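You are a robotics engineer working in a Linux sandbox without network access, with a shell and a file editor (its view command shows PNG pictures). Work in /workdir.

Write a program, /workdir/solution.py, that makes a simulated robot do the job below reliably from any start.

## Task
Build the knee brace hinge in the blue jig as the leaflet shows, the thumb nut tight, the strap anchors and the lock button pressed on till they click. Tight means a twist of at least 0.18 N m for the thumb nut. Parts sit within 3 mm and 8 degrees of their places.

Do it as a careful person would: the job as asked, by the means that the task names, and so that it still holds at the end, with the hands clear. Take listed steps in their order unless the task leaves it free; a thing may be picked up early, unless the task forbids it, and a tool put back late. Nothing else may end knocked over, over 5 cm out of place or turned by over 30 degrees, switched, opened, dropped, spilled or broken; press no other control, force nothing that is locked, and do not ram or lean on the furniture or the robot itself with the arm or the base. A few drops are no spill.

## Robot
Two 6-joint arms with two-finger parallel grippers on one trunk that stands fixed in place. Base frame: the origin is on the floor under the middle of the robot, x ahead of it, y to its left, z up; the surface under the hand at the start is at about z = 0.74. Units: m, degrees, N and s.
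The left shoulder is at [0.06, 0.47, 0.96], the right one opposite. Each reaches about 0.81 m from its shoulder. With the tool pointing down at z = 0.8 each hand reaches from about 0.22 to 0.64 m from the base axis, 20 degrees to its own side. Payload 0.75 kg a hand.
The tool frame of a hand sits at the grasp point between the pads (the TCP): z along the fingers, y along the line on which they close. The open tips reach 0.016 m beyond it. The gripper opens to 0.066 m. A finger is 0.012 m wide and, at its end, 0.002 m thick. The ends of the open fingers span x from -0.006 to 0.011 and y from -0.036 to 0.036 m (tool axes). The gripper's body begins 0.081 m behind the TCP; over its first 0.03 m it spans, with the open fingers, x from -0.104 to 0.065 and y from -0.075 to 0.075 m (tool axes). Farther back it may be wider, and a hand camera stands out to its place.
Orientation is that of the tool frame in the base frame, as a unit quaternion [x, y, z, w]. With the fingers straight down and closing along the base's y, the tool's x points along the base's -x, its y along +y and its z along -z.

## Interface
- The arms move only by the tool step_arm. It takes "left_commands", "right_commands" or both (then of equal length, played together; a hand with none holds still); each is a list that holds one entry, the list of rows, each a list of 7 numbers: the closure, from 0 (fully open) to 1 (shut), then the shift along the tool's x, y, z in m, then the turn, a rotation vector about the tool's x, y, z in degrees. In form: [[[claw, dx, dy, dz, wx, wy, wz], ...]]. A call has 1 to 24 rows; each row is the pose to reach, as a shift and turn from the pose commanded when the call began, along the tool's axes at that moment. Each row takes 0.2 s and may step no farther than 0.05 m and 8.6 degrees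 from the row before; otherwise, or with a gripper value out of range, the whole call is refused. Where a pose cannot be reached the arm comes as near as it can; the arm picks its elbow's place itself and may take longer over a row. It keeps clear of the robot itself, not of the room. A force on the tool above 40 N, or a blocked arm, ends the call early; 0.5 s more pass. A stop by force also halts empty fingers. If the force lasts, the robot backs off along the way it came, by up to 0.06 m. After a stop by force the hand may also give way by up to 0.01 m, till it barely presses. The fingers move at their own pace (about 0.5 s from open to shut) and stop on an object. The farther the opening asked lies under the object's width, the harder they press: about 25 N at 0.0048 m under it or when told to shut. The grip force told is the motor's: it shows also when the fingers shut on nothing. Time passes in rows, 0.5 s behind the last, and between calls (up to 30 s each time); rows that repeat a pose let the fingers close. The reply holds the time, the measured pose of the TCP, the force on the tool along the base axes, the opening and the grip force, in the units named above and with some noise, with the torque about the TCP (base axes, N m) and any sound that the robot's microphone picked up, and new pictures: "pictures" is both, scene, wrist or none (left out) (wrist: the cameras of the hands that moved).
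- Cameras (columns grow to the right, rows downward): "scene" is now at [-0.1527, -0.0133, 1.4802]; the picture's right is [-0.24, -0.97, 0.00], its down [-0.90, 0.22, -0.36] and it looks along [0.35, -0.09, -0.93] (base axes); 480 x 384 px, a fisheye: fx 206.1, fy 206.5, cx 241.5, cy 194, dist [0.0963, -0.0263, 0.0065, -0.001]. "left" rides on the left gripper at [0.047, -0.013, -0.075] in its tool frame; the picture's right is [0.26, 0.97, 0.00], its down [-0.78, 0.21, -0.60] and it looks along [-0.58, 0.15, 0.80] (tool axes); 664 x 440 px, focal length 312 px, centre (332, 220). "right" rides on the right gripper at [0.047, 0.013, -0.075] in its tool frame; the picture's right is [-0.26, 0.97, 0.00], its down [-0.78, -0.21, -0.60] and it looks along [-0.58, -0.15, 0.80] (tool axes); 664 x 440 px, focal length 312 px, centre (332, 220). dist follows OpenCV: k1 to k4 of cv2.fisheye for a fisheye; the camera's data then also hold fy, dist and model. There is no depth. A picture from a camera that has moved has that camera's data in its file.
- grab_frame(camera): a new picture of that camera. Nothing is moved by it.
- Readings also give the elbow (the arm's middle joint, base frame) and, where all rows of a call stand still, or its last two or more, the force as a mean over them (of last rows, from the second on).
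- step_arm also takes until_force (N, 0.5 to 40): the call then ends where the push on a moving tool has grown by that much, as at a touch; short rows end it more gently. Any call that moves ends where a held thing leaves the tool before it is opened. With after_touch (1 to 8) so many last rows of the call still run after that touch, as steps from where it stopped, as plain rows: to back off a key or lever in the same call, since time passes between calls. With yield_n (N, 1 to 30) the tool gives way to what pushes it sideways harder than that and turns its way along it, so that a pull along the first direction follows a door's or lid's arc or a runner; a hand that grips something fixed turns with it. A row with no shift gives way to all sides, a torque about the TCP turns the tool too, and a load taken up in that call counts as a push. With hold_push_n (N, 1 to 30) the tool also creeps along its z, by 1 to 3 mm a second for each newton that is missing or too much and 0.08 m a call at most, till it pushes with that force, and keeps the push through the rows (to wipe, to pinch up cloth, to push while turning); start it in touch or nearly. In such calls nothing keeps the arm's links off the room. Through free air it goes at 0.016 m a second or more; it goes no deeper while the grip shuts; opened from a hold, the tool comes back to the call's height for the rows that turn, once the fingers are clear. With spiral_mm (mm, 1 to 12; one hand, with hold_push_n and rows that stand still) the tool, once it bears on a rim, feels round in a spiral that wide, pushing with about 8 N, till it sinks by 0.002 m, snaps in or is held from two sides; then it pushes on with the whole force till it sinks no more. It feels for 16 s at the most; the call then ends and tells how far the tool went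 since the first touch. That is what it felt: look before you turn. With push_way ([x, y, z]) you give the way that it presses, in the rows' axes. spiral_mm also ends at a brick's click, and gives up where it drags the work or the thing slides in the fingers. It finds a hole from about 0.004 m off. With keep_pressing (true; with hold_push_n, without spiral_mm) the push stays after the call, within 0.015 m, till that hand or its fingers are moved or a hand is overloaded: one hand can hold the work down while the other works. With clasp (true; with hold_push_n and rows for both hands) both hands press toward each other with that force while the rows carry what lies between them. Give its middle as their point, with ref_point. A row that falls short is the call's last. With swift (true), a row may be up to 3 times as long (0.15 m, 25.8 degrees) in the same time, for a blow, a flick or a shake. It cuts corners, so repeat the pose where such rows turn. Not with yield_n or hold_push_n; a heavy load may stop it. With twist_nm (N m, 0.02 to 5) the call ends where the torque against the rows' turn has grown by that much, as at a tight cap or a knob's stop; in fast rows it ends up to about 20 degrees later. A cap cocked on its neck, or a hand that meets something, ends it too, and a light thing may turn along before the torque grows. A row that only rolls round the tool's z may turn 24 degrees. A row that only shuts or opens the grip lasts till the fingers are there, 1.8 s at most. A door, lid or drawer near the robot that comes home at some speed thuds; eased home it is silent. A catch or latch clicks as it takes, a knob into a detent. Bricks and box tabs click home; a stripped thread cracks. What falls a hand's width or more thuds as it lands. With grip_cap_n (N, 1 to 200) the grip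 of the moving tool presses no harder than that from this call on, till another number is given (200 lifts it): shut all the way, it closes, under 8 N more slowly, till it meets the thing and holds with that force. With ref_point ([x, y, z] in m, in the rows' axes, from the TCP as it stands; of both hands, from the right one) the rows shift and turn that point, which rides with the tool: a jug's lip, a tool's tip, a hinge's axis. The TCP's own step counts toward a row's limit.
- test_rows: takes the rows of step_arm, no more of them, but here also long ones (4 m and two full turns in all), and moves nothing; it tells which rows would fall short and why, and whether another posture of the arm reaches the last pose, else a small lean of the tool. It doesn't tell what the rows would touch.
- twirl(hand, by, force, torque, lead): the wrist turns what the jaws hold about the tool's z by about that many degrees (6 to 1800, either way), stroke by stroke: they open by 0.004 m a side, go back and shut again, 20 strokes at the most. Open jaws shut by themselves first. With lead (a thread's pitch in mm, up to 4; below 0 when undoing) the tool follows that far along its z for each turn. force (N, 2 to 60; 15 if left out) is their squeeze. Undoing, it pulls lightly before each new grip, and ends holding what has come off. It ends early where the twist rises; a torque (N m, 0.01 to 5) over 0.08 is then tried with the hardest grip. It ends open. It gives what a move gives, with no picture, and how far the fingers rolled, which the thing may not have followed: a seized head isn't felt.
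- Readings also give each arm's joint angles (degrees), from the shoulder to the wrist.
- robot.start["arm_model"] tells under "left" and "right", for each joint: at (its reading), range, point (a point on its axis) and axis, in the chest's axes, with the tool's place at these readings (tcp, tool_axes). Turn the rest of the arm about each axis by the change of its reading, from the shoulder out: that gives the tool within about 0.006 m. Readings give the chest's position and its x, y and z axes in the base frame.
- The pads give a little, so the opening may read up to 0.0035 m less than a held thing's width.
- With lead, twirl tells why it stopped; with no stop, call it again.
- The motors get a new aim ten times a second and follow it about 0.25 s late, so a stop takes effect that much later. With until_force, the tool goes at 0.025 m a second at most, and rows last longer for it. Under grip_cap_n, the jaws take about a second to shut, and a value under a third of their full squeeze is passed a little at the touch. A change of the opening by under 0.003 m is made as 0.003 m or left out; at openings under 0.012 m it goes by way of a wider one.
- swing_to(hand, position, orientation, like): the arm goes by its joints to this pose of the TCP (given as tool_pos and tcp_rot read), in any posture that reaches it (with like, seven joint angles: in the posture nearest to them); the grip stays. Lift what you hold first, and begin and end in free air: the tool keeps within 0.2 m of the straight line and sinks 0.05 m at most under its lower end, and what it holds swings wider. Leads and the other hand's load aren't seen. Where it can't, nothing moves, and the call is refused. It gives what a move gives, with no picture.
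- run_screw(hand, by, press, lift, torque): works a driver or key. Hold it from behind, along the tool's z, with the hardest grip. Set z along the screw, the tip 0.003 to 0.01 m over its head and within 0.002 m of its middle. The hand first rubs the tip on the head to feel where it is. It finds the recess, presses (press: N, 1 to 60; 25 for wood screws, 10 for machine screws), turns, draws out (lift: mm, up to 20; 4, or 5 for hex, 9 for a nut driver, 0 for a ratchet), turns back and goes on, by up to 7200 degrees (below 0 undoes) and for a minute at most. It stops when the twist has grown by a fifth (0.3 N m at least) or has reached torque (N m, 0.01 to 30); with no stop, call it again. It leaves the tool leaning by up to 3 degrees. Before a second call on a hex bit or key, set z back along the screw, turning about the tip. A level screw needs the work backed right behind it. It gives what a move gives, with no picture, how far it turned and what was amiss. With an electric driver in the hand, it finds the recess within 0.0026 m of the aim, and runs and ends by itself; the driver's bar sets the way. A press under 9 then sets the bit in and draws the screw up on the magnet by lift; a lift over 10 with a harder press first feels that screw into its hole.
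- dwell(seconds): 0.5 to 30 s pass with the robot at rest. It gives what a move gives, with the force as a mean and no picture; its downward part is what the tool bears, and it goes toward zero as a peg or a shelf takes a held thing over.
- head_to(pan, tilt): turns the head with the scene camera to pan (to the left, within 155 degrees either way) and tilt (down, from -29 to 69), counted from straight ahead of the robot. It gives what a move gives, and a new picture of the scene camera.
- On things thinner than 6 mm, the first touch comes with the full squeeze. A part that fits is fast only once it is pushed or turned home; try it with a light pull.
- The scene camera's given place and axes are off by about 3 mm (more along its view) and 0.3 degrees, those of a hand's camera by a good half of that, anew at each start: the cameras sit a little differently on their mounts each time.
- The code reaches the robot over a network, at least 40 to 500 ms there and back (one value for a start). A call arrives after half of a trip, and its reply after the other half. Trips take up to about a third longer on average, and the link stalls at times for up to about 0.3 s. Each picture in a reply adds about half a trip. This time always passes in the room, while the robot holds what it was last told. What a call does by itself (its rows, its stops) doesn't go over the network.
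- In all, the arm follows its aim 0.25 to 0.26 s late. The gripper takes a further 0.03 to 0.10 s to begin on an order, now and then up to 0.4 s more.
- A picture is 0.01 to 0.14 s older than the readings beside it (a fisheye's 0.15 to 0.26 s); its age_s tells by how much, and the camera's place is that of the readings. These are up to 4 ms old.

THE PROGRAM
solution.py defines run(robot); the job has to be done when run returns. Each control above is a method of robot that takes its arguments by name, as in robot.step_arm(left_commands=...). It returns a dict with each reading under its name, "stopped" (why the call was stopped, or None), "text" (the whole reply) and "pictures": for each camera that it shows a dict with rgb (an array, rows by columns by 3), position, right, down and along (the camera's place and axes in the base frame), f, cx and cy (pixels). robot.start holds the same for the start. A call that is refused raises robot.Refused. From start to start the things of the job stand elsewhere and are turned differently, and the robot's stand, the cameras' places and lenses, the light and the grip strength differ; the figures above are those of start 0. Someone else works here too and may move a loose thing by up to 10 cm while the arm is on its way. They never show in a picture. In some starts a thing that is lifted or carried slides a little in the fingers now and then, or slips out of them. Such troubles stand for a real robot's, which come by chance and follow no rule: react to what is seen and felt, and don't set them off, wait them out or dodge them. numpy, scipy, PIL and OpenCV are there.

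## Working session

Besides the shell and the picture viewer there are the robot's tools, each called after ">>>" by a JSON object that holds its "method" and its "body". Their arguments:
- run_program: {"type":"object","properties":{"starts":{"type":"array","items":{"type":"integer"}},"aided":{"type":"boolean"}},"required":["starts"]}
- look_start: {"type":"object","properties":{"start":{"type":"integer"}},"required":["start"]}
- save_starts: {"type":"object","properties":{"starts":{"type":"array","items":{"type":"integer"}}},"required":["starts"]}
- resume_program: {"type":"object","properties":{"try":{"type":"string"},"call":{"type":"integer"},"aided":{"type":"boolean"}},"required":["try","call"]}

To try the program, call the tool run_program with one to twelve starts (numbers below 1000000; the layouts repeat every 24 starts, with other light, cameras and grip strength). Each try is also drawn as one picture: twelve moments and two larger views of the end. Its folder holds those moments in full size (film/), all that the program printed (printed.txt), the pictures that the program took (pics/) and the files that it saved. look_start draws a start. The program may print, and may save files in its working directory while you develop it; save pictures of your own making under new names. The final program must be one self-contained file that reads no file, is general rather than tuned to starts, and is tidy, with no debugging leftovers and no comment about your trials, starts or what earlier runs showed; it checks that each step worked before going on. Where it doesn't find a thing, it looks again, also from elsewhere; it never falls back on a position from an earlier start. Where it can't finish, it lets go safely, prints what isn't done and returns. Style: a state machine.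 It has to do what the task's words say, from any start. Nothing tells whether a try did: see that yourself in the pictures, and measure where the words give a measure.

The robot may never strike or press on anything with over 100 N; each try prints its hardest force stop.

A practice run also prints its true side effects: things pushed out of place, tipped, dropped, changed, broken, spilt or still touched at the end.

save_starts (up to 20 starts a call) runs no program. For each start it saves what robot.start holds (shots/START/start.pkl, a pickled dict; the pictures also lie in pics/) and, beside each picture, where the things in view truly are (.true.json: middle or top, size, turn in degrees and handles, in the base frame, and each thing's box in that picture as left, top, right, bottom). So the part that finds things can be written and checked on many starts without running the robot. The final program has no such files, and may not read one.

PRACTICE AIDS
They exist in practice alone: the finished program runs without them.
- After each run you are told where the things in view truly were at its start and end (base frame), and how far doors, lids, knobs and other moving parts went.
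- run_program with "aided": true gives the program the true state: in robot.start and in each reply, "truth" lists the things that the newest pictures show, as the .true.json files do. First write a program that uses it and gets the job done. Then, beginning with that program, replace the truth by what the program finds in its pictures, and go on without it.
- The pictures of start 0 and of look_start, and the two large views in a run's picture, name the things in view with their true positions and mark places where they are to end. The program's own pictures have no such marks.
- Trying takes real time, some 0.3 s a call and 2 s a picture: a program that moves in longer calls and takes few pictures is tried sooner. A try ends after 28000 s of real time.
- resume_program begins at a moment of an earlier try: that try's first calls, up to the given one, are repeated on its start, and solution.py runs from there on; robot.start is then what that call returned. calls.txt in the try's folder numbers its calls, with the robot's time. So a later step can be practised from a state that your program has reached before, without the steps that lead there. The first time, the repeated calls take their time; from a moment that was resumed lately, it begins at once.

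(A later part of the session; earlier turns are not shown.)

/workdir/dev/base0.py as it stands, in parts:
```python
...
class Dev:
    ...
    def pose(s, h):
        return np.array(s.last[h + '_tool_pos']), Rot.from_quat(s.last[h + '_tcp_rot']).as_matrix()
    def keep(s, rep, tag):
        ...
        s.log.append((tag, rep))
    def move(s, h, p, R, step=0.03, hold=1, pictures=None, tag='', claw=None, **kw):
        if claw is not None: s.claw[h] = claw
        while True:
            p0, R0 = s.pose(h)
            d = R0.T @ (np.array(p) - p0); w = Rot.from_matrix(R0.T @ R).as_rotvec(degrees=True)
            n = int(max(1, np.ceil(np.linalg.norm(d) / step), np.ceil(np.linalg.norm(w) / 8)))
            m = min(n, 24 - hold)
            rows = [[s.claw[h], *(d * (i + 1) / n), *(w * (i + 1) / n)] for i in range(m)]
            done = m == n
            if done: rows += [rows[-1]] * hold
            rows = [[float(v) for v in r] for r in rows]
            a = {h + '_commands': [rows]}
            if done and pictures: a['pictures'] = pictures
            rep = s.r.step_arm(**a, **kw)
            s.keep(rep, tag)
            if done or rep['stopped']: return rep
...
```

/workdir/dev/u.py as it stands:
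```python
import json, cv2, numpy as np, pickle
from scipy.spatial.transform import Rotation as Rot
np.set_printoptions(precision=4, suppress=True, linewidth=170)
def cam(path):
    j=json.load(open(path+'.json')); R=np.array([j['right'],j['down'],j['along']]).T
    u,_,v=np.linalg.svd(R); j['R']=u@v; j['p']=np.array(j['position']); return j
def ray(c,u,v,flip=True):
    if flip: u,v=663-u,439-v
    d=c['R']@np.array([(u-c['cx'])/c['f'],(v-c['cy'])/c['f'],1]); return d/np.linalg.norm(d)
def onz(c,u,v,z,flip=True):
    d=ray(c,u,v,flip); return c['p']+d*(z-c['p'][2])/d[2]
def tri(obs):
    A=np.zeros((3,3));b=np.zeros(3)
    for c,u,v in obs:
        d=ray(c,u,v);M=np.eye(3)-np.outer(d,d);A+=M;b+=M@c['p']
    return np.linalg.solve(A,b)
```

View /tmp/a.png

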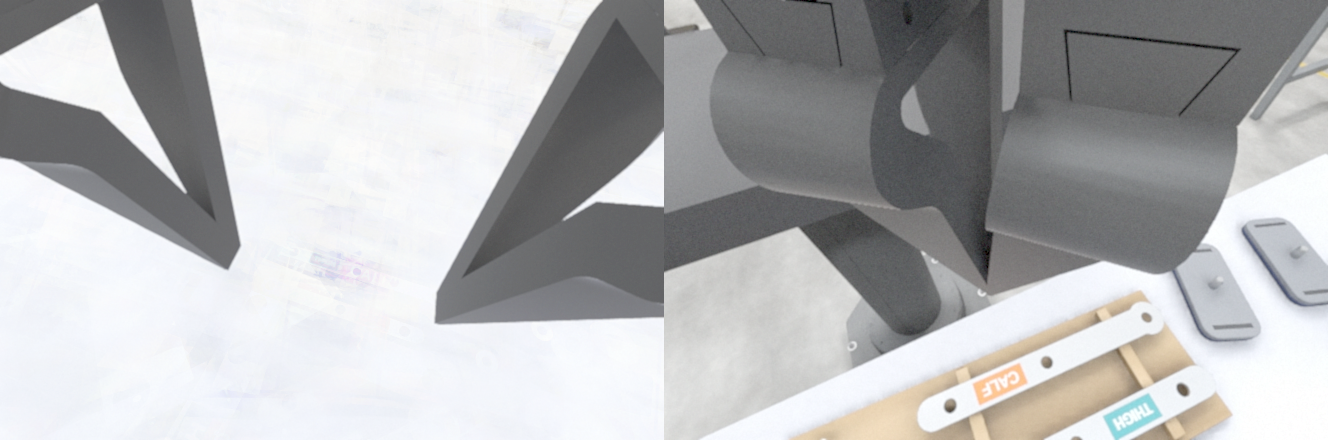

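```bash
cd /workdir; python3 - <<'E'
import sys; sys.path.insert(0,'dev')
from u import *
from scipy.ndimage import map_coordinates
# finger edges (flipped left picture): sub-pixel offsets per start
def edge(g,a,b):
    a,b=np.array(a,float),np.array(b,float); t=(b-a)/np.linalg.norm(b-a); n=np.array([t[1],-t[0]])
    P=a+np.linspace(.1,.9,40)[:,None]*(b-a); o=np.arange(-12,12.1,.25)
    Q=P[:,None]+o[None,:,None]*n; v=map_coordinates(g,[Q[...,1],Q[...,0]],order=1)
    d=np.abs(np.median(np.gradient(v,axis=1),0)); k=d.argmax(); w=np.clip(d-d[k]*.5,0,None); return (o*w).sum()/w.sum()
for h in ['left','right']:
  A=[];B=[]
  for s in range(20):
    d=pickle.load(open(f'shots/{s}/start.pkl','rb')); p=d['pictures'][h]
    g=p['rgb'].astype(float).mean(2)[::-1,::-1]
    if h=='right': g=g[:,::-1]
    R=Rot.from_quat(d[h+'_tcp_rot']).as_matrix()
    A.append([edge(g,(229,268),(100,202)),edge(g,(240,245),(212,110)),edge(g,(437,323),(560,321)),edge(g,(438,290),(500,180))])
    B.append(np.r_[1000*R.T@(p['position']-np.array(d[h+'_tool_pos'])),R.T@p['right'],R.T@p['along'],p['f'],d[h+'_opening']*1000])
  A=np.array(A);B=np.array(B); print(h); print(np.c_[A,B[:,:3]][:8].round(2)); print(A.mean(0),A.std(0)); print(B.mean(0),B.std(0)); print(np.corrcoef(A.T,B[:,:3].T)[:4,4:].round(2))
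E
```

```text
left
[[  2.63  -0.9   -0.26   1.59  48.17 -12.34 -74.56]
 [ -5.65  -3.66   9.12  11.03  46.59 -13.49 -74.68]
 [ -7.15  -8.36   7.03   6.15  46.65 -11.93 -74.68]
 [ -3.02  -2.28   8.16   7.13  46.59 -13.24 -74.26]
 [  1.06   2.55   6.84   9.82  48.14 -12.7  -74.35]
 [ -3.77   1.96  11.33  -0.85  47.74 -13.2  -74.16]
 [  4.12  -0.71  -1.47   0.58  48.12 -12.85 -74.38]
 [  5.31   2.82  -0.79   1.86  46.35 -12.43 -74.85]]
[-1.2915 -1.7498  4.1768  5.2646] [4.7399 4.0431 4.356  4.1469]
[ 47.3371 -12.588  -74.4392   0.2563   0.9666   0.0008  -0.5769   0.1523   0.8025 312.5     66.01  ] [0.6575 0.5785 0.232  0.0011 0.0003 0.0007 0.001  0.0009 0.0007 0.     0.0624]
[[ 0.07  0.01  0.27]
 [ 0.15 -0.14  0.24]
 [-0.17 -0.01  0.32]
 [-0.05 -0.2  -0.32]]
right
[[  2.66  -2.47   0.67   1.91  46.5   11.99 -76.68]
 [ -6.99  -3.66   6.9    0.07  46.95  13.19 -77.01]
 [ -3.17  -3.51   4.78   4.06  47.65  12.1  -76.86]
 [ -7.5   -2.92   5.22  10.3   47.3   12.99 -77.19]
 [  3.04   4.02   5.05   9.77  46.45  12.03 -77.  ]
 [ -6.66  -7.18  10.5    5.98  46.25  12.74 -77.41]
 [  1.44  -4.61   0.68   0.25  46.51  12.54 -77.26]
 [  1.35   0.42   4.49   8.13  47.44  12.85 -76.85]]
[-0.4014 -1.6331  4.2441  4.5631] [3.9331 3.0781 3.6125 3.8885]
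[ 46.9312  12.4427 -76.9702  -0.2566   0.9665  -0.0001  -0.5766  -0.1529   0.8026 312.5     66.01  ] [0.4911 0.554  0.2798 0.0012 0.0003 0.0007 0.001  0.0009 0.0007 0.     0.0624]
[[ 0.1  -0.39  0.01]
 [ 0.18 -0.27 -0.17]
 [-0.29  0.25  0.06]
 [-0.27  0.14  0.05]]
```

```bash
cd /workdir; python3 - <<'E'
import sys; sys.path.insert(0,'dev')
from u import *
r=np.array([0.2563,0.9666,0]);a=np.array([-0.5769,0.1523,0.8025]);R=np.array([r,np.cross(a,r),a]).T
def C(g,mirror):
    # finger frame: inner face y=0, outward +y
    M=np.diag([1,-1,1]) if mirror else np.eye(3)
    p=M@np.array([.047,-.0126,-.075])-[0,g/2,0]
    return dict(R=M@R,p=p,f=312.5,cx=332,cy=220)
L,Rr,L0,R0=C(.066,0),C(.066,1),C(0,0),C(0,1)
print('tip near',tri([(L,229,268),(Rr,437,323),(L0,323,289)]))
print('tip far',tri([(L,240,245),(Rr,437,292)]))
print('apex',tri([(L,215,221),(Rr,463,277)]))
print('inner knee',tri([(L,101,112),(Rr,596,203)]))
print('near knee',tri([(L,85,171),(Rr,588,277)]))
def ony(c,u,v,y):
    d=ray(c,u,v); return c['p']+d*(y-c['p'][1])/d[1]
for y in (0,.002,.004):
  print(y,'far edge',ony(L,192,0,y),ony(Rr,598,0,y),ony(L0,325,0,y),ony(R0,337,0,y))
for y in (.006,.01,.014,.018):
  print(y,'outer near',ony(L,40,165,y),ony(Rr,663,318,y),ony(L0,190,208,y),ony(R0,440,266,y))
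print('roll', tri([(L0,238,207),(R0,322,228)]), tri([(L0,100,188),(R0,500,272)]),tri([(L0,62,52),(R0,573,122)]),tri([(L0,220,80),(R0,352,98)]))
E
```

```text
tip near [0.0071 0.0017 0.0213]
tip far [-0.0044  0.0034  0.0253]
apex [-0.0011  0.0057  0.0062]
inner knee [ 0.0081  0.0102 -0.0392]
near knee [ 0.017   0.0115 -0.0322]
0 far edge [-0.0162  0.     -0.0509] [-0.0046  0.     -0.0602] [ 0.0024  0.     -0.0596] [-0.004   0.     -0.0576]
0.002 far edge [-0.019   0.002  -0.0498] [-0.0097  0.002  -0.0587] [-0.0047  0.002  -0.0572] [ 0.0041  0.002  -0.0603]
0.004 far edge [-0.0217  0.004  -0.0488] [-0.0147  0.004  -0.0573] [-0.0118  0.004  -0.0547] [ 0.0122  0.004  -0.0631]
0.006 outer near [ 0.0246  0.006  -0.0418] [ 0.03    0.006  -0.0471] [ 0.0317  0.006  -0.0506] [ 0.0638  0.006  -0.1023]
0.01 outer near [ 0.0229  0.01   -0.0393] [ 0.0275  0.01   -0.0429] [ 0.0285  0.01   -0.0453] [ 0.0536  0.01   -0.0858]
0.014 outer near [ 0.0211  0.014  -0.0367] [ 0.0249  0.014  -0.0387] [ 0.0252  0.014  -0.0401] [ 0.0434  0.014  -0.0692]
0.018 outer near [ 0.0194  0.018  -0.0341] [ 0.0223  0.018  -0.0345] [ 0.0219  0.018  -0.0349] [ 0.0332  0.018  -0.0527]
roll [ 0.0254  0.0058 -0.0429] [ 0.0258  0.0275 -0.0416] [ 0.0186  0.0275 -0.0575] [ 0.0188  0.0073 -0.0569]
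```

```bash
mkdir -p /workdir/src && cd /workdir && cat > src/a_geometry.py <<'E'
import itertools
from collections import namedtuple

import cv2
import numpy as np
from scipy.spatial import ConvexHull
from scipy.spatial.transform import Rotation

MM = 0.001
DEG = np.pi / 180
TABLE_Z = 0.74
HANDS = ("left", "right")
SIDE = {"left": 1.0, "right": -1.0}


# ---------------------------------------------------------------- poses (4 x 4 matrices)

def turn(vector):
    return cv2.Rodrigues(np.asarray(vector, float))[0]


def turn_vector(matrix):
    return Rotation.from_matrix(matrix).as_rotvec()


def rot_y(angle):
    return turn([0.0, angle, 0.0])


def rot_z(angle):
    return turn([0.0, 0.0, angle])


def pose(position=(0, 0, 0), rotation=None):
    result = np.eye(4)
    result[:3, 3] = position
    if rotation is not None:
        result[:3, :3] = rotation
    return result


def inverse(t):
    return pose(-t[:3, :3].T @ t[:3, 3], t[:3, :3].T)


def apply(t, points):
    return np.asarray(points) @ t[:3, :3].T + t[:3, 3]


def nudge(t, step):
    """Shift by step[:3] and turn by step[3:] about the pose's own origin, in its parent's axes."""
    return pose(t[:3, 3] + step[:3], turn(step[3:]) @ t[:3, :3])


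def gap(a, b):
    """The step that nudges b to a."""
    return np.r_[a[:3, 3] - b[:3, 3], turn_vector(a[:3, :3] @ b[:3, :3].T)]


def shifted(t, shift):
    return pose(t[:3, 3] + shift, t[:3, :3])


def raised(t, height):
    return shifted(t, [0, 0, height])


def yaw_of(t):
    return np.arctan2(t[1, 0] - t[0, 1], t[0, 0] + t[1, 1])


def tilt_of(t):
    return np.arccos(np.clip(t[2, 2], -1, 1))


def wrap(angle, period=2 * np.pi):
    return (angle + period / 2) % period - period / 2


def norm(vector):
    return float(np.linalg.norm(vector))


def spread(shift, tilt, yaw=None, height=None):
    """Covariance of a pose step."""
    height = shift if height is None else height
    yaw = tilt if yaw is None else yaw
    return np.diag(np.square([shift, shift, height, tilt, tilt, yaw]))


def skew(v):
    return np.array([[0, -v[2], v[1]], [v[2], 0, -v[0]], [-v[1], v[0], 0]])


# ---------------------------------------------------------------- convex solids

class Solid:
    """A convex piece of a thing. Corners are given in mm."""

    def __init__(self, corners, colour, seen=True):
        self.corners = np.asarray(corners, float) * MM
        self.colour = colour
        self.seen = seen
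        planes = ConvexHull(self.corners).equations
        self.planes = planes[np.unique(planes.round(5), axis=0, return_index=True)[1]]


def ring(radius, x=0.0, y=0.0, sides=None, phase=0.0):
    sides = sides or (12 if radius < 3 else 20 if radius < 8 else 44)
    angles = (np.arange(sides) + phase) * 2 * np.pi / sides
    return np.c_[x + radius * np.cos(angles), y + radius * np.sin(angles)]


def oblong(length, width, x=0.0, y=0.0, round_=0.0):
    """Outline that is length long along x, with points along long sides so that it can be cut at the camera."""
    a, b = length / 2 - round_, width / 2 - round_
    if round_:
        arc = np.linspace(0, np.pi / 2, 6)
        quarter = np.c_[a + round_ * np.cos(arc), b + round_ * np.sin(arc)]
    else:
        quarter = np.array([[a, b]])
    along_x = [[u, width / 2] for u in np.arange(0, a - 5, 20)] if length > 70 else []
    along_y = [[length / 2, v] for v in np.arange(0, b - 5, 20)] if width > 70 else []
    quarter = np.vstack([quarter, *along_x, *along_y])
    return np.vstack([quarter * s for s in ((1, 1), (1, -1), (-1, 1), (-1, -1))]) + [x, y]


def stack(colour, *levels, seen=True):
    """The solid spanned by outlines at heights."""
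    return Solid(np.vstack([np.c_[line, np.full(len(line), z)] for line, z in levels]), colour, seen)


def prism(colour, outline, low, high, seen=True):
    return stack(colour, (outline, low), (outline, high), seen=seen)


def mark(colour, outline, z, layer=1):
    return prism(colour, outline, z, z + 0.03 * layer)


def peg(x, y, radius, low, high, tip, point):
    """A steel pin whose last tip mm taper to the radius point."""
    sides = len(ring(radius))
    return stack("steel", (ring(radius, x, y), low), (ring(radius, x, y), high - tip), (ring(point, x, y, sides), high))
E
cat > dev/models_p.py <<'E'
# parametrised models (dev only)
D = dict(
 j_x=60,j_l=240,j_r=-218,j_z=10, yA=195,yB=105,yC=-95,yD=-175,bx=80,by=36,zT=18,zC=25,
 pr=2.5,p_sy=29,p_sx=28,p_ex=51,pT=25,pC=32,p_tip=3,p_pt=1.2,h_xy=23,pH=24,t_x=38,t_y=10.5,t_z=50,bo_x=52,bo_l=232,bo_r=-210,bo_rad=5,bo_z=13,
 tr_x=106,tr_y=506,tr_z=8,tr_cx=0,tr_cy=0,ra_x=95,ra_y=7,ra_cx=0,ra1=95,ra2=225,ra_z=18,pb_x=20,pb_y=62,pb_cx=-28.5,pb_cy=-100,pb_z=22,pb_r=3,
 wp_r=3.6,wp_z=23,wp_tip=2,wp_pt=2.2,wb_r=6,pp_z=23,
 pad_r=29,pad_z=10,
 hub_r=29,hub_z=5,hub_tx=44,hub_tw=14,post_r=4,post_z=46,post_tip=2,post_pt=2.5,
 w_r=13,w_z=3,w_h=4.8,
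 bar_w=24,bar_z=4,bar_b=14,bar_h=4.8,bar_sh=5,th_e=222,th_h1=105,th_h2=195,th_s=58,th_sr=3.8,th_sz=13,th_st=3,th_sp=2,th_ly=150,lab_l=40,lab_w=18,ca_e=200,ca_h1=95,ca_h2=175,ca_ly=135,
 pl_r=29,pl_z=8,pl_tx=44,pl_tw=14,pl_h=4.8,pl_hr=22,pl_ha=30,pl_hh=3.8,
 pin_r=6,pin_z0=23,pin_z=35,pin_s=3,pin_b=1,
 cf_x=95,cf_y=50,cf_r=12,cf_z=11,cf_z0=6,cf_in=0,cf_sr=4,cf_sz=26,cf_st=3,cf_sp=2.4,cf_mx=38,cf_ml=5,cf_mw=32,
 nut_r=18,nut_z0=12,nut_z=24,nut_br=8,nut_h=4.3,
 bt_x=34,bt_y=22,bt_r=3,bt_z0=4,bt_z=15,bt_fx=26,bt_fy=18,bt_h=4.3,
 an_x=52,an_y=28,an_r=4,an_z0=4,an_z=15,an_fx=40,an_fy=22,an_h=4.3,an_mx=19,an_ml=6,an_mw=22,
 f_xa=6,f_xb=-4,f_y0=0,f_to=2,f_xf=-26,f_yi=6,f_xn=22,f_yo=18,f_yn=5,
)
def build(D):
    g=type('o',(),D); S={}
    j=[prism('blue',oblong(2*g.j_x,g.j_l-g.j_r,0,(g.j_l+g.j_r)/2),0,g.j_z)]
    for y,z,pz in ((g.yA,g.zT,g.pT),(g.yB,g.zT,g.pT),(g.yC,g.zC,g.pC),(g.yD,g.zC,g.pC)):
        o=oblong(g.bx,g.by,0,y); j+=[prism('block side',o,g.j_z,z),mark('block',o,z)]
        for a,b in [(g.p_ex,0),(-g.p_ex,0)]+[(s*g.p_sx,t*g.p_sy) for s in(1,-1) for t in (1,-1)]: j.append(peg(a,y+b,g.pr,g.j_z,pz,g.p_tip,g.p_pt))
    for s in (1,-1):
        j.append(peg(g.t_x,s*g.t_y,g.pr,g.j_z,g.t_z,g.p_tip,g.p_pt))
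        for t in (1,-1): j.append(peg(s*g.h_xy,t*g.h_xy,g.pr,g.j_z,g.pH,g.p_tip,g.p_pt))
        for y in (g.bo_l,g.bo_r): j.append(prism('steel',ring(g.bo_rad,s*g.bo_x,y),g.j_z,g.bo_z))
    S['jig']=j
    t=[prism('wood',oblong(g.tr_x,g.tr_y,g.tr_cx,g.tr_cy),0,g.tr_z)]
    for y in (g.ra1,g.ra2): t.append(prism('wood',oblong(g.ra_x,g.ra_y,g.ra_cx,y),g.tr_z,g.ra_z))
    t.append(prism('wood',oblong(g.pb_x,g.pb_y,g.pb_cx,g.pb_cy,g.pb_r),g.tr_z,g.pb_z))
    for x,y in ((28.5,-80),(28.5,-20),(-28.5,-20)): t+=[peg(x,y,g.wp_r,18,g.wp_z,g.wp_tip,g.wp_pt),prism('wood',ring(g.wb_r,x,y),g.tr_z,18)]
    S['tray']=t
    S['pad']=[prism('navy',ring(g.pad_r),0,g.pad_z)]
    S['hub']=[prism('black',ring(g.hub_r),0,g.hub_z),prism('black',oblong(g.hub_tx-20,g.hub_tw,(g.hub_tx+20)/2),0,g.hub_z),peg(0,0,g.post_r,g.hub_z,g.post_z,g.post_tip,g.post_pt)]
    S['washer']=[prism('nylon',ring(g.w_r),0,g.w_z),mark('bore',ring(g.w_h),g.w_z)]
    def bar(s,e,h1,h2,ly,col):
        w=g.bar_w/2; o=np.vstack([ring(w,0,s*(e-w)),oblong(g.bar_w,e-w,0,s*(e-w)/2)])
        return [prism('alu',o,0,g.bar_z),prism('alu',ring(g.bar_b),0,g.bar_z+.01),mark('hole',ring(g.bar_h),g.bar_z),mark('hole',ring(g.bar_sh,0,s*h1),g.bar_z),mark('hole',ring(g.bar_sh,0,s*h2),g.bar_z),mark(col,oblong(g.lab_w,g.lab_l,0,s*ly),g.bar_z)]
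    S['thigh bar']=bar(1,g.th_e,g.th_h1,g.th_h2,g.th_ly,'teal')+[peg(0,g.th_s,g.th_sr,g.bar_z,g.th_sz,g.th_st,g.th_sp)]
    S['calf bar']=bar(-1,g.ca_e,g.ca_h1,g.ca_h2,g.ca_ly,'orange')
    S['plate']=[prism('grey side',ring(g.pl_r),0,g.pl_z),prism('grey side',oblong(g.pl_tx-20,g.pl_tw,(g.pl_tx+20)/2),0,g.pl_z),mark('grey',ring(g.pl_r),g.pl_z),mark('grey',oblong(g.pl_tx-20,g.pl_tw,(g.pl_tx+20)/2),g.pl_z),mark('hole',ring(g.pl_h),g.pl_z,2)]+[mark('hole',ring(g.pl_hh,-g.pl_hr*np.cos(a*DEG),g.pl_hr*np.sin(a*DEG)),g.pl_z,2) for a in (g.pl_ha,0,-g.pl_ha)]
    for c in ('red','green'):
        S[c+' pin']=[stack(c,(ring(g.pin_r-g.pin_b),g.pin_z0),(ring(g.pin_r),g.pin_z0+g.pin_b),(ring(g.pin_r),g.pin_z-g.pin_b),(ring(g.pin_r-g.pin_b),g.pin_z)),prism('steel',ring(g.pin_s,sides=16),0,g.pin_z0)]
    S['cuff']=[prism('foam',oblong(g.cf_x-g.cf_in,g.cf_y-g.cf_in,0,0,g.cf_r),0,g.cf_z0),prism('shell',oblong(g.cf_x,g.cf_y,0,0,g.cf_r),g.cf_z0,g.cf_z),peg(0,0,g.cf_sr,g.cf_z,g.cf_sz,g.cf_st,g.cf_sp)]+[mark('slot',oblong(g.cf_ml,g.cf_mw,s*g.cf_mx),g.cf_z) for s in(1,-1)]
    S['nut']=[prism('black',ring(g.nut_r,sides=12),g.nut_z0,g.nut_z),prism('brass',ring(g.nut_br,sides=24),0,g.nut_z0),mark('dark',ring(g.nut_h),g.nut_z)]
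    S['button']=[prism('red',oblong(g.bt_x,g.bt_y,0,0,g.bt_r),g.bt_z0,g.bt_z),prism('red',oblong(g.bt_fx,g.bt_fy),0,g.bt_z0),mark('dark',ring(g.bt_h),g.bt_z)]
    S['anchor']=[prism('black',oblong(g.an_x,g.an_y,0,0,g.an_r),g.an_z0,g.an_z),prism('black',oblong(g.an_fx,g.an_fy),0,g.an_z0),mark('dark',ring(g.an_h),g.an_z)]+[mark('strip',oblong(g.an_ml,g.an_mw,s*g.an_mx),g.an_z) for s in(1,-1)]
    for s,n in ((1,'finger+'),(-1,'finger-')):
        b=np.array([[g.f_xa,g.f_y0,16],[g.f_xb,g.f_y0,16],[g.f_xa,g.f_y0+g.f_to,16],[g.f_xb,g.f_y0+g.f_to,16],[g.f_xf,g.f_yi,-57],[g.f_xf,26,-57],[g.f_xn,g.f_yn,-35],[g.f_xn,g.f_yo,-35],[20,g.f_yi,-57],[20,26,-57]])
        base=np.array([[x,y,z] for x,z in ring(9,19,-49) for y in (5,28)]+[[x,y,z] for x in(-27,21) for y in(6,30) for z in(-57,-81)])
        S[n]=[Solid(b*[1,s,1],'finger'),Solid(base*[1,s,1],'finger',False)]
    return S
E
cat > src/c_vision.py <<'E'


# ---------------------------------------------------------------- pictures and edges

class Shot:
    """A hand camera's picture with its colours scaled so that the table is white."""

    def __init__(self, picture, white):
        self.f = picture["f"]
        self.centre = np.array([picture["cx"], picture["cy"]]) - 0.5
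        self.image = cv2.GaussianBlur(picture["rgb"].astype(np.float32) / np.float32(white), (0, 0), 0.6)
        self.size = np.array(self.image.shape[1::-1])
        self.slopes = None

    def project(self, points):
        return points[..., :2] / np.maximum(points[..., 2:], 1e-4) * self.f + self.centre

    def rays(self, pixels):
        return np.c_[(pixels - self.centre) / self.f, np.ones(len(pixels))]

    def inside(self, pixels, margin=4):
        return ((pixels > margin) & (pixels < self.size - 1 - margin)).all(-1)

    def colours(self, pixels):
        return cv2.remap(self.image, pixels.astype(np.float32), None, cv2.INTER_LINEAR, borderMode=cv2.BORDER_REPLICATE)

    def slope_at(self, pixels):
        if self.slopes is None:
            soft = cv2.GaussianBlur(self.image, (0, 0), 1.5)
            self.slopes = np.dstack([cv2.Sobel(soft, -1, 1, 0, scale=0.5), cv2.Sobel(soft, -1, 0, 1, scale=0.5)])
        index = np.clip(np.rint(pixels).astype(int), 0, self.size - 1)
        return self.slopes[index[..., 1], index[..., 0]]


def contrast_table():
    """For each pair of colours: the direction that tells them apart best, scaled to 1, and how clear that is."""
    means = np.array([COLOURS[c][:3] for c in COLOURS])
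    covs = [np.outer(m, m) * COLOURS[c][3] ** 2 + np.eye(3) * (0.02 + 0.03 * m.mean()) ** 2 for c, m in zip(COLOURS, means)]
    way, clear = np.zeros((len(means), len(means), 3)), np.zeros((len(means), len(means)))
    for i, j in itertools.permutations(range(len(means)), 2):
        direction = np.linalg.solve(covs[i] + covs[j], means[i] - means[j])
        strength = direction @ (means[i] - means[j]) + 1e-9
        way[i, j] = direction / strength
        noise = 0.012 * norm(way[i, j])
        clear[i, j] = min(1.0, np.sqrt(strength) / 2.5, 0.08 / noise) if strength > 0.8 else 0.0
    return means, np.linalg.inv(covs), way, clear


COLOUR_INDEX = {name: i for i, name in enumerate(COLOURS)}
COLOUR_MEAN, COLOUR_WEIGHT, COLOUR_WAY, COLOUR_CLEAR = contrast_table()


class Sketch:
    """How a list of (solids, pose in the camera) would appear in a shot."""

    def __init__(self, shot, things):
        self.shot = shot
        self.things = things
        self.pieces = []
        for owner, (solids, place) in enumerate(things):
            for solid in solids:
                corners = apply(place, solid.corners)
                ahead = np.flatnonzero(corners[:, 2] > 0.004)
                if len(ahead) < 3:
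                    continue
                pixels = shot.project(corners[ahead])
                low, high = pixels.min(0), pixels.max(0)
                if len(ahead) < len(corners):
                    low, high = low - 2000, high + 2000
                if (high > 0).all() and (low < shot.size).all():
                    self.pieces.append((owner, solid, ahead, pixels, low, high))
        self.owners = np.array([p[0] for p in self.pieces] + [-1])
        self.colours = np.array([COLOUR_INDEX[p[1].colour] for p in self.pieces] + [COLOUR_INDEX["unknown"]])

    def cast(self, pixels):
        """Index of the piece that each pixel shows (-1 for none), and its depth."""
        rays = self.shot.rays(pixels)
        depth, hit = np.full(len(rays), np.inf), np.full(len(rays), -1)
        u, v = pixels[:, 0], pixels[:, 1]
        for k, (owner, solid, _, _, low, high) in enumerate(self.pieces):
            near = np.flatnonzero((u >= low[0]) & (u <= high[0]) & (v >= low[1]) & (v <= high[1]))
            if len(near):
                place = self.things[owner][1]
                normals = solid.planes[:, :3] @ place[:3, :3].T
                slope = rays[near] @ normals.T + 1e-12
                reach = (normals @ place[:3, 3] - solid.planes[:, 3]) / slope
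                enter = np.where(slope < 0, reach, 0).max(1)
                leave = np.where(slope > 0, reach, np.inf).min(1)
                first = (enter < leave) & (enter > 0) & (enter < depth[near])
                depth[near[first]], hit[near[first]] = enter[first], k
        return hit, depth

    def edges(self, owners, spacing=4.0):
        """Points on the visible outlines of these things, where the colour should change."""
        found = []
        for k, (owner, solid, ahead, pixels, _, _) in enumerate(self.pieces):
            if owner not in owners or not solid.seen:
                continue
            hull = cv2.convexHull(pixels.astype(np.float32), returnPoints=False)[:, 0]
            after = np.roll(hull, -1)
            sides = pixels[after] - pixels[hull]
            lengths = np.linalg.norm(sides, axis=1) + 1e-9
            useful = np.minimum(lengths, 700)
            ends = np.cumsum(useful)
            at = np.arange(spacing / 2, ends[-1], spacing if ends[-1] < 700 else 2 * spacing)
            side = np.searchsorted(ends, at)
            part = 1 - (ends[side] - at) / useful[side]
            first, second = ahead[hull[side]], ahead[after[side]]
            depths = apply(self.things[owner][1], solid.corners)[:, 2]
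            part = part * depths[first] / (part * depths[first] + (1 - part) * depths[second])
            points = solid.corners[first] * (1 - part[:, None]) + solid.corners[second] * part[:, None]
            normals = (sides / lengths[:, None])[side][:, ::-1] * [1, -1]
            found.append(np.c_[np.full(len(at), k), apply(self.things[owner][1], points), points, normals, first, second, part])
        found = np.vstack(found) if found else np.zeros((0, 12))
        found = found[self.shot.inside(self.shot.project(found[:, 1:4]))]
        piece, normals = found[:, 0].astype(int), found[:, 7:9]
        pixels = self.shot.project(found[:, 1:4])
        offsets = np.array([-2.5, -0.4, 0.4, 2.5, -6.0, 6.0])
        hit, depth = self.cast((pixels + offsets[:, None, None] * normals).reshape(-1, 2))
        hit, depth = hit.reshape(6, -1), depth.reshape(6, -1)
        colour = self.colours[hit]
        finger = COLOUR_INDEX["finger"]
        keep = (hit[1] == piece) & (colour[2] == colour[3]) & (COLOUR_CLEAR[colour[1], colour[2]] > 0)
        keep &= (colour[0] == colour[1]) | (COLOUR_CLEAR[colour[0], colour[1]] < 0.5)
        keep &= depth[2] > found[:, 3] - 0.002
        keep &= (colour[1] == finger) | ~((colour == finger) & (depth < found[:, 3] + 0.004)).any(0) & (colour[2] != finger) | False
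        return Edges(self.owners[piece][keep], found[keep, 4:7], normals[keep], colour[1][keep], colour[2][keep],
                     np.c_[found[keep, :1], found[keep, 9:]])


Edges = namedtuple("Edges", "owner point normal inner outer source")


def unlike(colours, index):
    """Squared distance of colours (points by samples by 3) from the colour expected at each point."""
    off = colours - COLOUR_MEAN[index][:, None]
    return (off @ COLOUR_WEIGHT[index] * off).sum(-1)


def find_edges(shot, edges, pixels, reach):
    """Along each normal: the offset of the best-fitting colour step, and how convincing it is (0 to 1)."""
    reach = np.broadcast_to(reach, len(pixels))
    span = int(np.ceil(reach.max())) + 4
    offsets = np.arange(-span, span + 0.1, 0.5)
    line = pixels[:, None] + offsets[:, None] * edges.normal[:, None]
    along = edges.normal[:, None, ::-1] * [1, -1]
    profile = (shot.colours(line) + shot.colours(line + along) + shot.colours(line - along)) / 3
    value = np.einsum("nkc,nc->nk", profile, COLOUR_WAY[edges.inner, edges.outer])
    step = (value[:, 2:-8] + value[:, 3:-7] - value[:, 7:-3] - value[:, 8:-2]) / 2
    offsets = offsets[5:-5]
    fitting = 1 / (1 + (unlike(profile[:, :-10], edges.inner) + unlike(profile[:, 10:], edges.outer)) / 25)
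    peak = np.zeros(step.shape, bool)
    peak[:, 1:-1] = (step[:, 1:-1] >= step[:, :-2]) & (step[:, 1:-1] > step[:, 2:])
    quality = np.clip(step / 0.45, 0, 1) * np.minimum(1.4 * fitting, 1) * peak * (step > 0.1)
    best = np.clip((quality * np.exp(-np.square(offsets / reach[:, None]))).argmax(1), 1, len(offsets) - 2)
    rows = np.arange(len(best))
    before, here, after = step[rows, best - 1], step[rows, best], step[rows, best + 1]
    fine = np.clip(0.5 * (before - after) / np.minimum(before - 2 * here + after, -1e-6), -0.5, 0.5)
    offset = offsets[best] + 0.5 * fine
    return offset, quality[rows, best] * (np.abs(offset) < 1.3 * reach)


def best_shift(shot, edges, pixels, reach):
    """The shift of the whole sketch, up to reach pixels, that lays its edges on the picture's."""
    pick = np.arange(0, len(pixels), max(1, len(pixels) // 250))
    pattern = -np.einsum("nd,nc->ndc", edges.normal[pick], COLOUR_WAY[edges.inner[pick], edges.outer[pick]]).reshape(-1, 6)
    steps = np.arange(-(reach // 2) * 2, reach + 1, 2.0)
    shifts = np.array(list(itertools.product(steps, steps)))
    response = np.einsum("snk,nk->sn", shot.slope_at(pixels[pick] + shifts[:, None]), pattern.astype(np.float32))
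    score = np.clip(response, -0.2, 0.6) @ COLOUR_CLEAR[edges.inner[pick], edges.outer[pick]]
    return shifts[(score * (1 - 0.15 * (shifts ** 2).sum(1) / reach ** 2)).argmax()]


def pixel_slopes(shot, points):
    """How the pixels of points (camera frame) move with a shift and a turn of them about the camera."""
    x, y, z = points.T
    zero = np.zeros(len(z))
    by_shift = (shot.f / z)[:, None, None] * np.stack([np.c_[zero + 1, zero, -x / z], np.c_[zero, zero + 1, -y / z]], 1)
    return np.concatenate([by_shift, np.cross(points[:, None], by_shift)], 2)
E
cat > src/b_colours.py <<'E'

# Colour of each surface as a share of the table's (red, green, blue), and how much its brightness varies.
COLOURS = {
    "unknown": (0.6, 0.6, 0.6, 3.0), "table": (0.95, 0.95, 0.95, 0.12), "finger": (0.17, 0.17, 0.16, 0.5),
    "blue": (0.48, 0.7, 0.92, 0.15), "block": (1.05, 1.05, 0.95, 0.1), "block side": (0.7, 0.7, 0.65, 0.25),
    "steel": (0.62, 0.64, 0.66, 0.35), "wood": (0.8, 0.6, 0.35, 0.25), "navy": (0.14, 0.3, 0.68, 0.25),
    "black": (0.24, 0.24, 0.23, 0.25), "nylon": (1.1, 1.1, 1.0, 0.1), "bore": (0.55, 0.55, 0.5, 0.35),
    "alu": (0.95, 0.97, 0.95, 0.15), "hole": (0.35, 0.3, 0.25, 0.5), "teal": (0.35, 0.8, 0.8, 0.2),
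    "orange": (1.1, 0.65, 0.35, 0.2), "grey": (0.75, 0.77, 0.77, 0.12), "grey side": (0.5, 0.5, 0.5, 0.25),
    "red": (0.85, 0.22, 0.2, 0.25), "green": (0.25, 0.65, 0.3, 0.25), "foam": (0.12, 0.14, 0.28, 0.3),
    "shell": (0.6, 0.62, 0.64, 0.18), "slot": (0.25, 0.25, 0.25, 0.3), "brass": (0.55, 0.38, 0.1, 0.35),
    "dark": (0.08, 0.07, 0.07, 0.5), "strip": (0.65, 0.65, 0.62, 0.4),
}
E
cat > dev/mfit.py <<'E'
import sys; sys.path.insert(0,'/workdir/dev')
from u import *
for f in ['src/a_geometry.py','src/b_colours.py','src/c_vision.py','dev/models_p.py']: exec(open('/workdir/'+f).read())
import os
if os.path.exists('/workdir/dev/D.json'): D.update(json.load(open('/workdir/dev/D.json')))
TABLE=[prism('table',oblong(700,1300,0,0),-20,0,False)]
def mount(h):
    s=SIDE[h]; r=np.array([s*.2563,.9666,0]); r/=norm(r); a=np.array([-.5769,s*.1523,.8025]); a-=r*(a@r); a/=norm(a)
    return pose([.047,-s*.0126,-.075],np.array([r,np.cross(a,r),a]).T)
def white_of(rgb):
    im=rgb[::4,::4].reshape(-1,3).astype(float); m=im.mean(1)
    n=im[(im.max(1)-im.min(1)<0.2*m)&(m>0.75*np.percentile(m,97))]
    n=n[n[:,2]/n[:,0]>=np.percentile(n[:,2]/n[:,0],40)]
    return np.median(n,0)
def draw(shot,pix,q=None,scale=2):
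    im=cv2.resize(np.clip(shot.image[...,::-1]*215,0,255).astype(np.uint8),None,fx=scale,fy=scale,interpolation=cv2.INTER_CUBIC)
    for k,p in enumerate(pix):
        c=(0,0,255) if q is None or q[k]<.2 else (0,255,0)
        cv2.circle(im,tuple(np.rint(((p+.5)*scale-.5)*16).astype(int)),14,c,-1,cv2.LINE_AA,4)
    return im[::-1,::-1].copy()
E
cat > dev/fit_finger.py <<'E'
exec(open('/workdir/dev/mfit.py').read())
V=[]
for s in range(20):
    d=pickle.load(open(f'shots/{s}/start.pkl','rb'))
    for h in HANDS: p=d['pictures'][h]; V.append([Shot(p,white_of(p['rgb'])),h,0.066,(s,h)])
log=pickle.load(open('runs/006_start0/log.pkl','rb'))
for t,r in log:
    if r.get('left_opening',1)<.01 and 'left' in r.get('pictures',{}):
        p=r['pictures']['left']; print('closed',r['left_opening']); V.append([Shot(p,white_of(p['rgb'])),'left',max(r['left_opening'],0),(0,'left')])
keys=[k for k in D if k.startswith('f_')]; D0=dict(D)
ids=sorted(set(v[3] for v in V)); X={i:np.zeros(6) for i in ids}; common=np.zeros(6)
wall=[prism('table',oblong(3000,3000),500,510,False)]
for it,reach in enumerate([25,25,15,10,6,4,3,3,3]):
    S=build(D); Sk=[build({**D,k:D[k]+.01}) for k in keys]
    n=len(keys)+6*len(ids); H=np.zeros((n,n)); b=np.zeros(n); rr=[]; ims=[]
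    for shot,h,g,i in V:
        C=inverse(nudge(mount(h),X[i])); th=[(S['finger+'],C@pose([0,g/2,0])),(S['finger-'],C@pose([0,-g/2,0])),(wall,np.eye(4))]
        sk=Sketch(shot,th); e=sk.edges([0,1],3); e=Edges(*[a[e.point[:,2]>-.032] for a in e]) if g>.01 else Edges(*[a[e.point[:,2]>-.02] for a in e])
        P=np.array([apply(th[o][1],p) for o,p in zip(e.owner,e.point)]); pix=shot.project(P)
        off,q=find_edges(shot,e,pix,reach); G=np.einsum('nd,ndk->nk',e.normal,pixel_slopes(shot,P))
        J=np.zeros((len(P),n)); o=len(keys)+6*ids.index(i)
        Rm=C[:3,:3]; J[:,o:o+3]=-G[:,:3]@Rm; J[:,o+3:o+6]=-G[:,3:]@Rm
        a,bb,t=e.source[:,1].astype(int),e.source[:,2].astype(int),e.source[:,3:]
        for k,s2 in enumerate(Sk):
            for ow,nm in enumerate(['finger+','finger-']):
                m=e.owner==ow; dv=(s2[nm][0].corners-S[nm][0].corners)/.01
                J[m,k]=(G[m,:3]*((dv[a[m]]*(1-t[m])+dv[bb[m]]*t[m])@Rm.T)).sum(1)
        w=q/(1+(off/(reach/4))**2)*(1 if g>.01 else 5); H+=J.T@(J*w[:,None]); b+=J.T@(w*off); rr+=list(off[q>.3])
        if i==(0,'left'): ims.append(draw(shot,pix,q,1))
    for k,nm in enumerate(keys): H[k,k]+=1/2**2; b[k]+=(D0[nm]-D[nm])/2**2
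    for j,i in enumerate(ids):
        o=len(keys)+6*j; W=np.linalg.inv(spread(.001,.002)); H[o:o+6,o:o+6]+=W; b[o:o+6]-=W@X[i]
    x=np.linalg.solve(H,b)
    for k,nm in enumerate(keys): D[nm]+=x[k]
    for j,i in enumerate(ids): X[i]+=x[len(keys)+6*j:][:6]
    print(reach,len(rr),np.median(np.abs(rr)).round(3),{k:round(float(D[k]),2) for k in keys})
A=np.array([X[i] for i in ids]); print(A.mean(0)*1000,A.std(0)*1000, X[0,'left']*1000,X[0,'right']*1000)
cv2.imwrite('/tmp/a.png',np.hstack(ims)); pickle.dump((X,{k:D[k] for k in keys}),open('dev/finger.pkl','wb'))
E
time python3 dev/fit_finger.py
```

```text
closed 0.0
25 5209 4.595 {'f_xa': 8.59, 'f_xb': -1.63, 'f_y0': -0.08, 'f_to': 2.09, 'f_xf': -25.88, 'f_yi': 6.32, 'f_xn': 19.74, 'f_yo': 22.99, 'f_yn': 5.0}
25 5532 0.534 {'f_xa': 8.9, 'f_xb': -1.14, 'f_y0': -0.28, 'f_to': 1.31, 'f_xf': -25.76, 'f_yi': 6.22, 'f_xn': 19.39, 'f_yo': 22.56, 'f_yn': 5.0}
15 5468 0.146 {'f_xa': 8.88, 'f_xb': -1.07, 'f_y0': -0.27, 'f_to': 1.4, 'f_xf': -25.97, 'f_yi': 6.33, 'f_xn': 19.37, 'f_yo': 22.56, 'f_yn': 5.0}
10 5449 0.114 {'f_xa': 8.86, 'f_xb': -1.04, 'f_y0': -0.27, 'f_to': 1.44, 'f_xf': -26.08, 'f_yi': 6.38, 'f_xn': 19.37, 'f_yo': 22.56, 'f_yn': 5.0}
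6 5423 0.102 {'f_xa': 8.85, 'f_xb': -1.05, 'f_y0': -0.25, 'f_to': 1.43, 'f_xf': -26.19, 'f_yi': 6.44, 'f_xn': 19.37, 'f_yo': 22.58, 'f_yn': 5.0}
4 5415 0.096 {'f_xa': 8.84, 'f_xb': -1.06, 'f_y0': -0.24, 'f_to': 1.45, 'f_xf': -26.26, 'f_yi': 6.47, 'f_xn': 19.36, 'f_yo': 22.6, 'f_yn': 5.0}
3 5410 0.093 {'f_xa': 8.82, 'f_xb': -1.06, 'f_y0': -0.24, 'f_to': 1.49, 'f_xf': -26.3, 'f_yi': 6.49, 'f_xn': 19.35, 'f_yo': 22.63, 'f_yn': 5.0}
3 5421 0.091 {'f_xa': 8.82, 'f_xb': -1.07, 'f_y0': -0.24, 'f_to': 1.49, 'f_xf': -26.31, 'f_yi': 6.5, 'f_xn': 19.34, 'f_yo': 22.64, 'f_yn': 5.0}
3 5410 0.091 {'f_xa': 8.81, 'f_xb': -1.07, 'f_y0': -0.24, 'f_to': 1.51, 'f_xf': -26.32, 'f_yi': 6.5, 'f_xn': 19.34, 'f_yo': 22.64, 'f_yn': 5.0}
[-0.0173 -0.0808  0.2202  0.0872  0.0287 -0.2569] [1.4389 0.9047 1.3816 0.8872 0.849  1.62  ] [-1.3989  0.8911  0.5137  1.6261  1.7016 -2.9305] [-0.8075 -1.0619 -0.4682  0.1232 -0.7429  0.1332]
real	0m4.549s
user	0m6.502s
sys	0m0.308s
```

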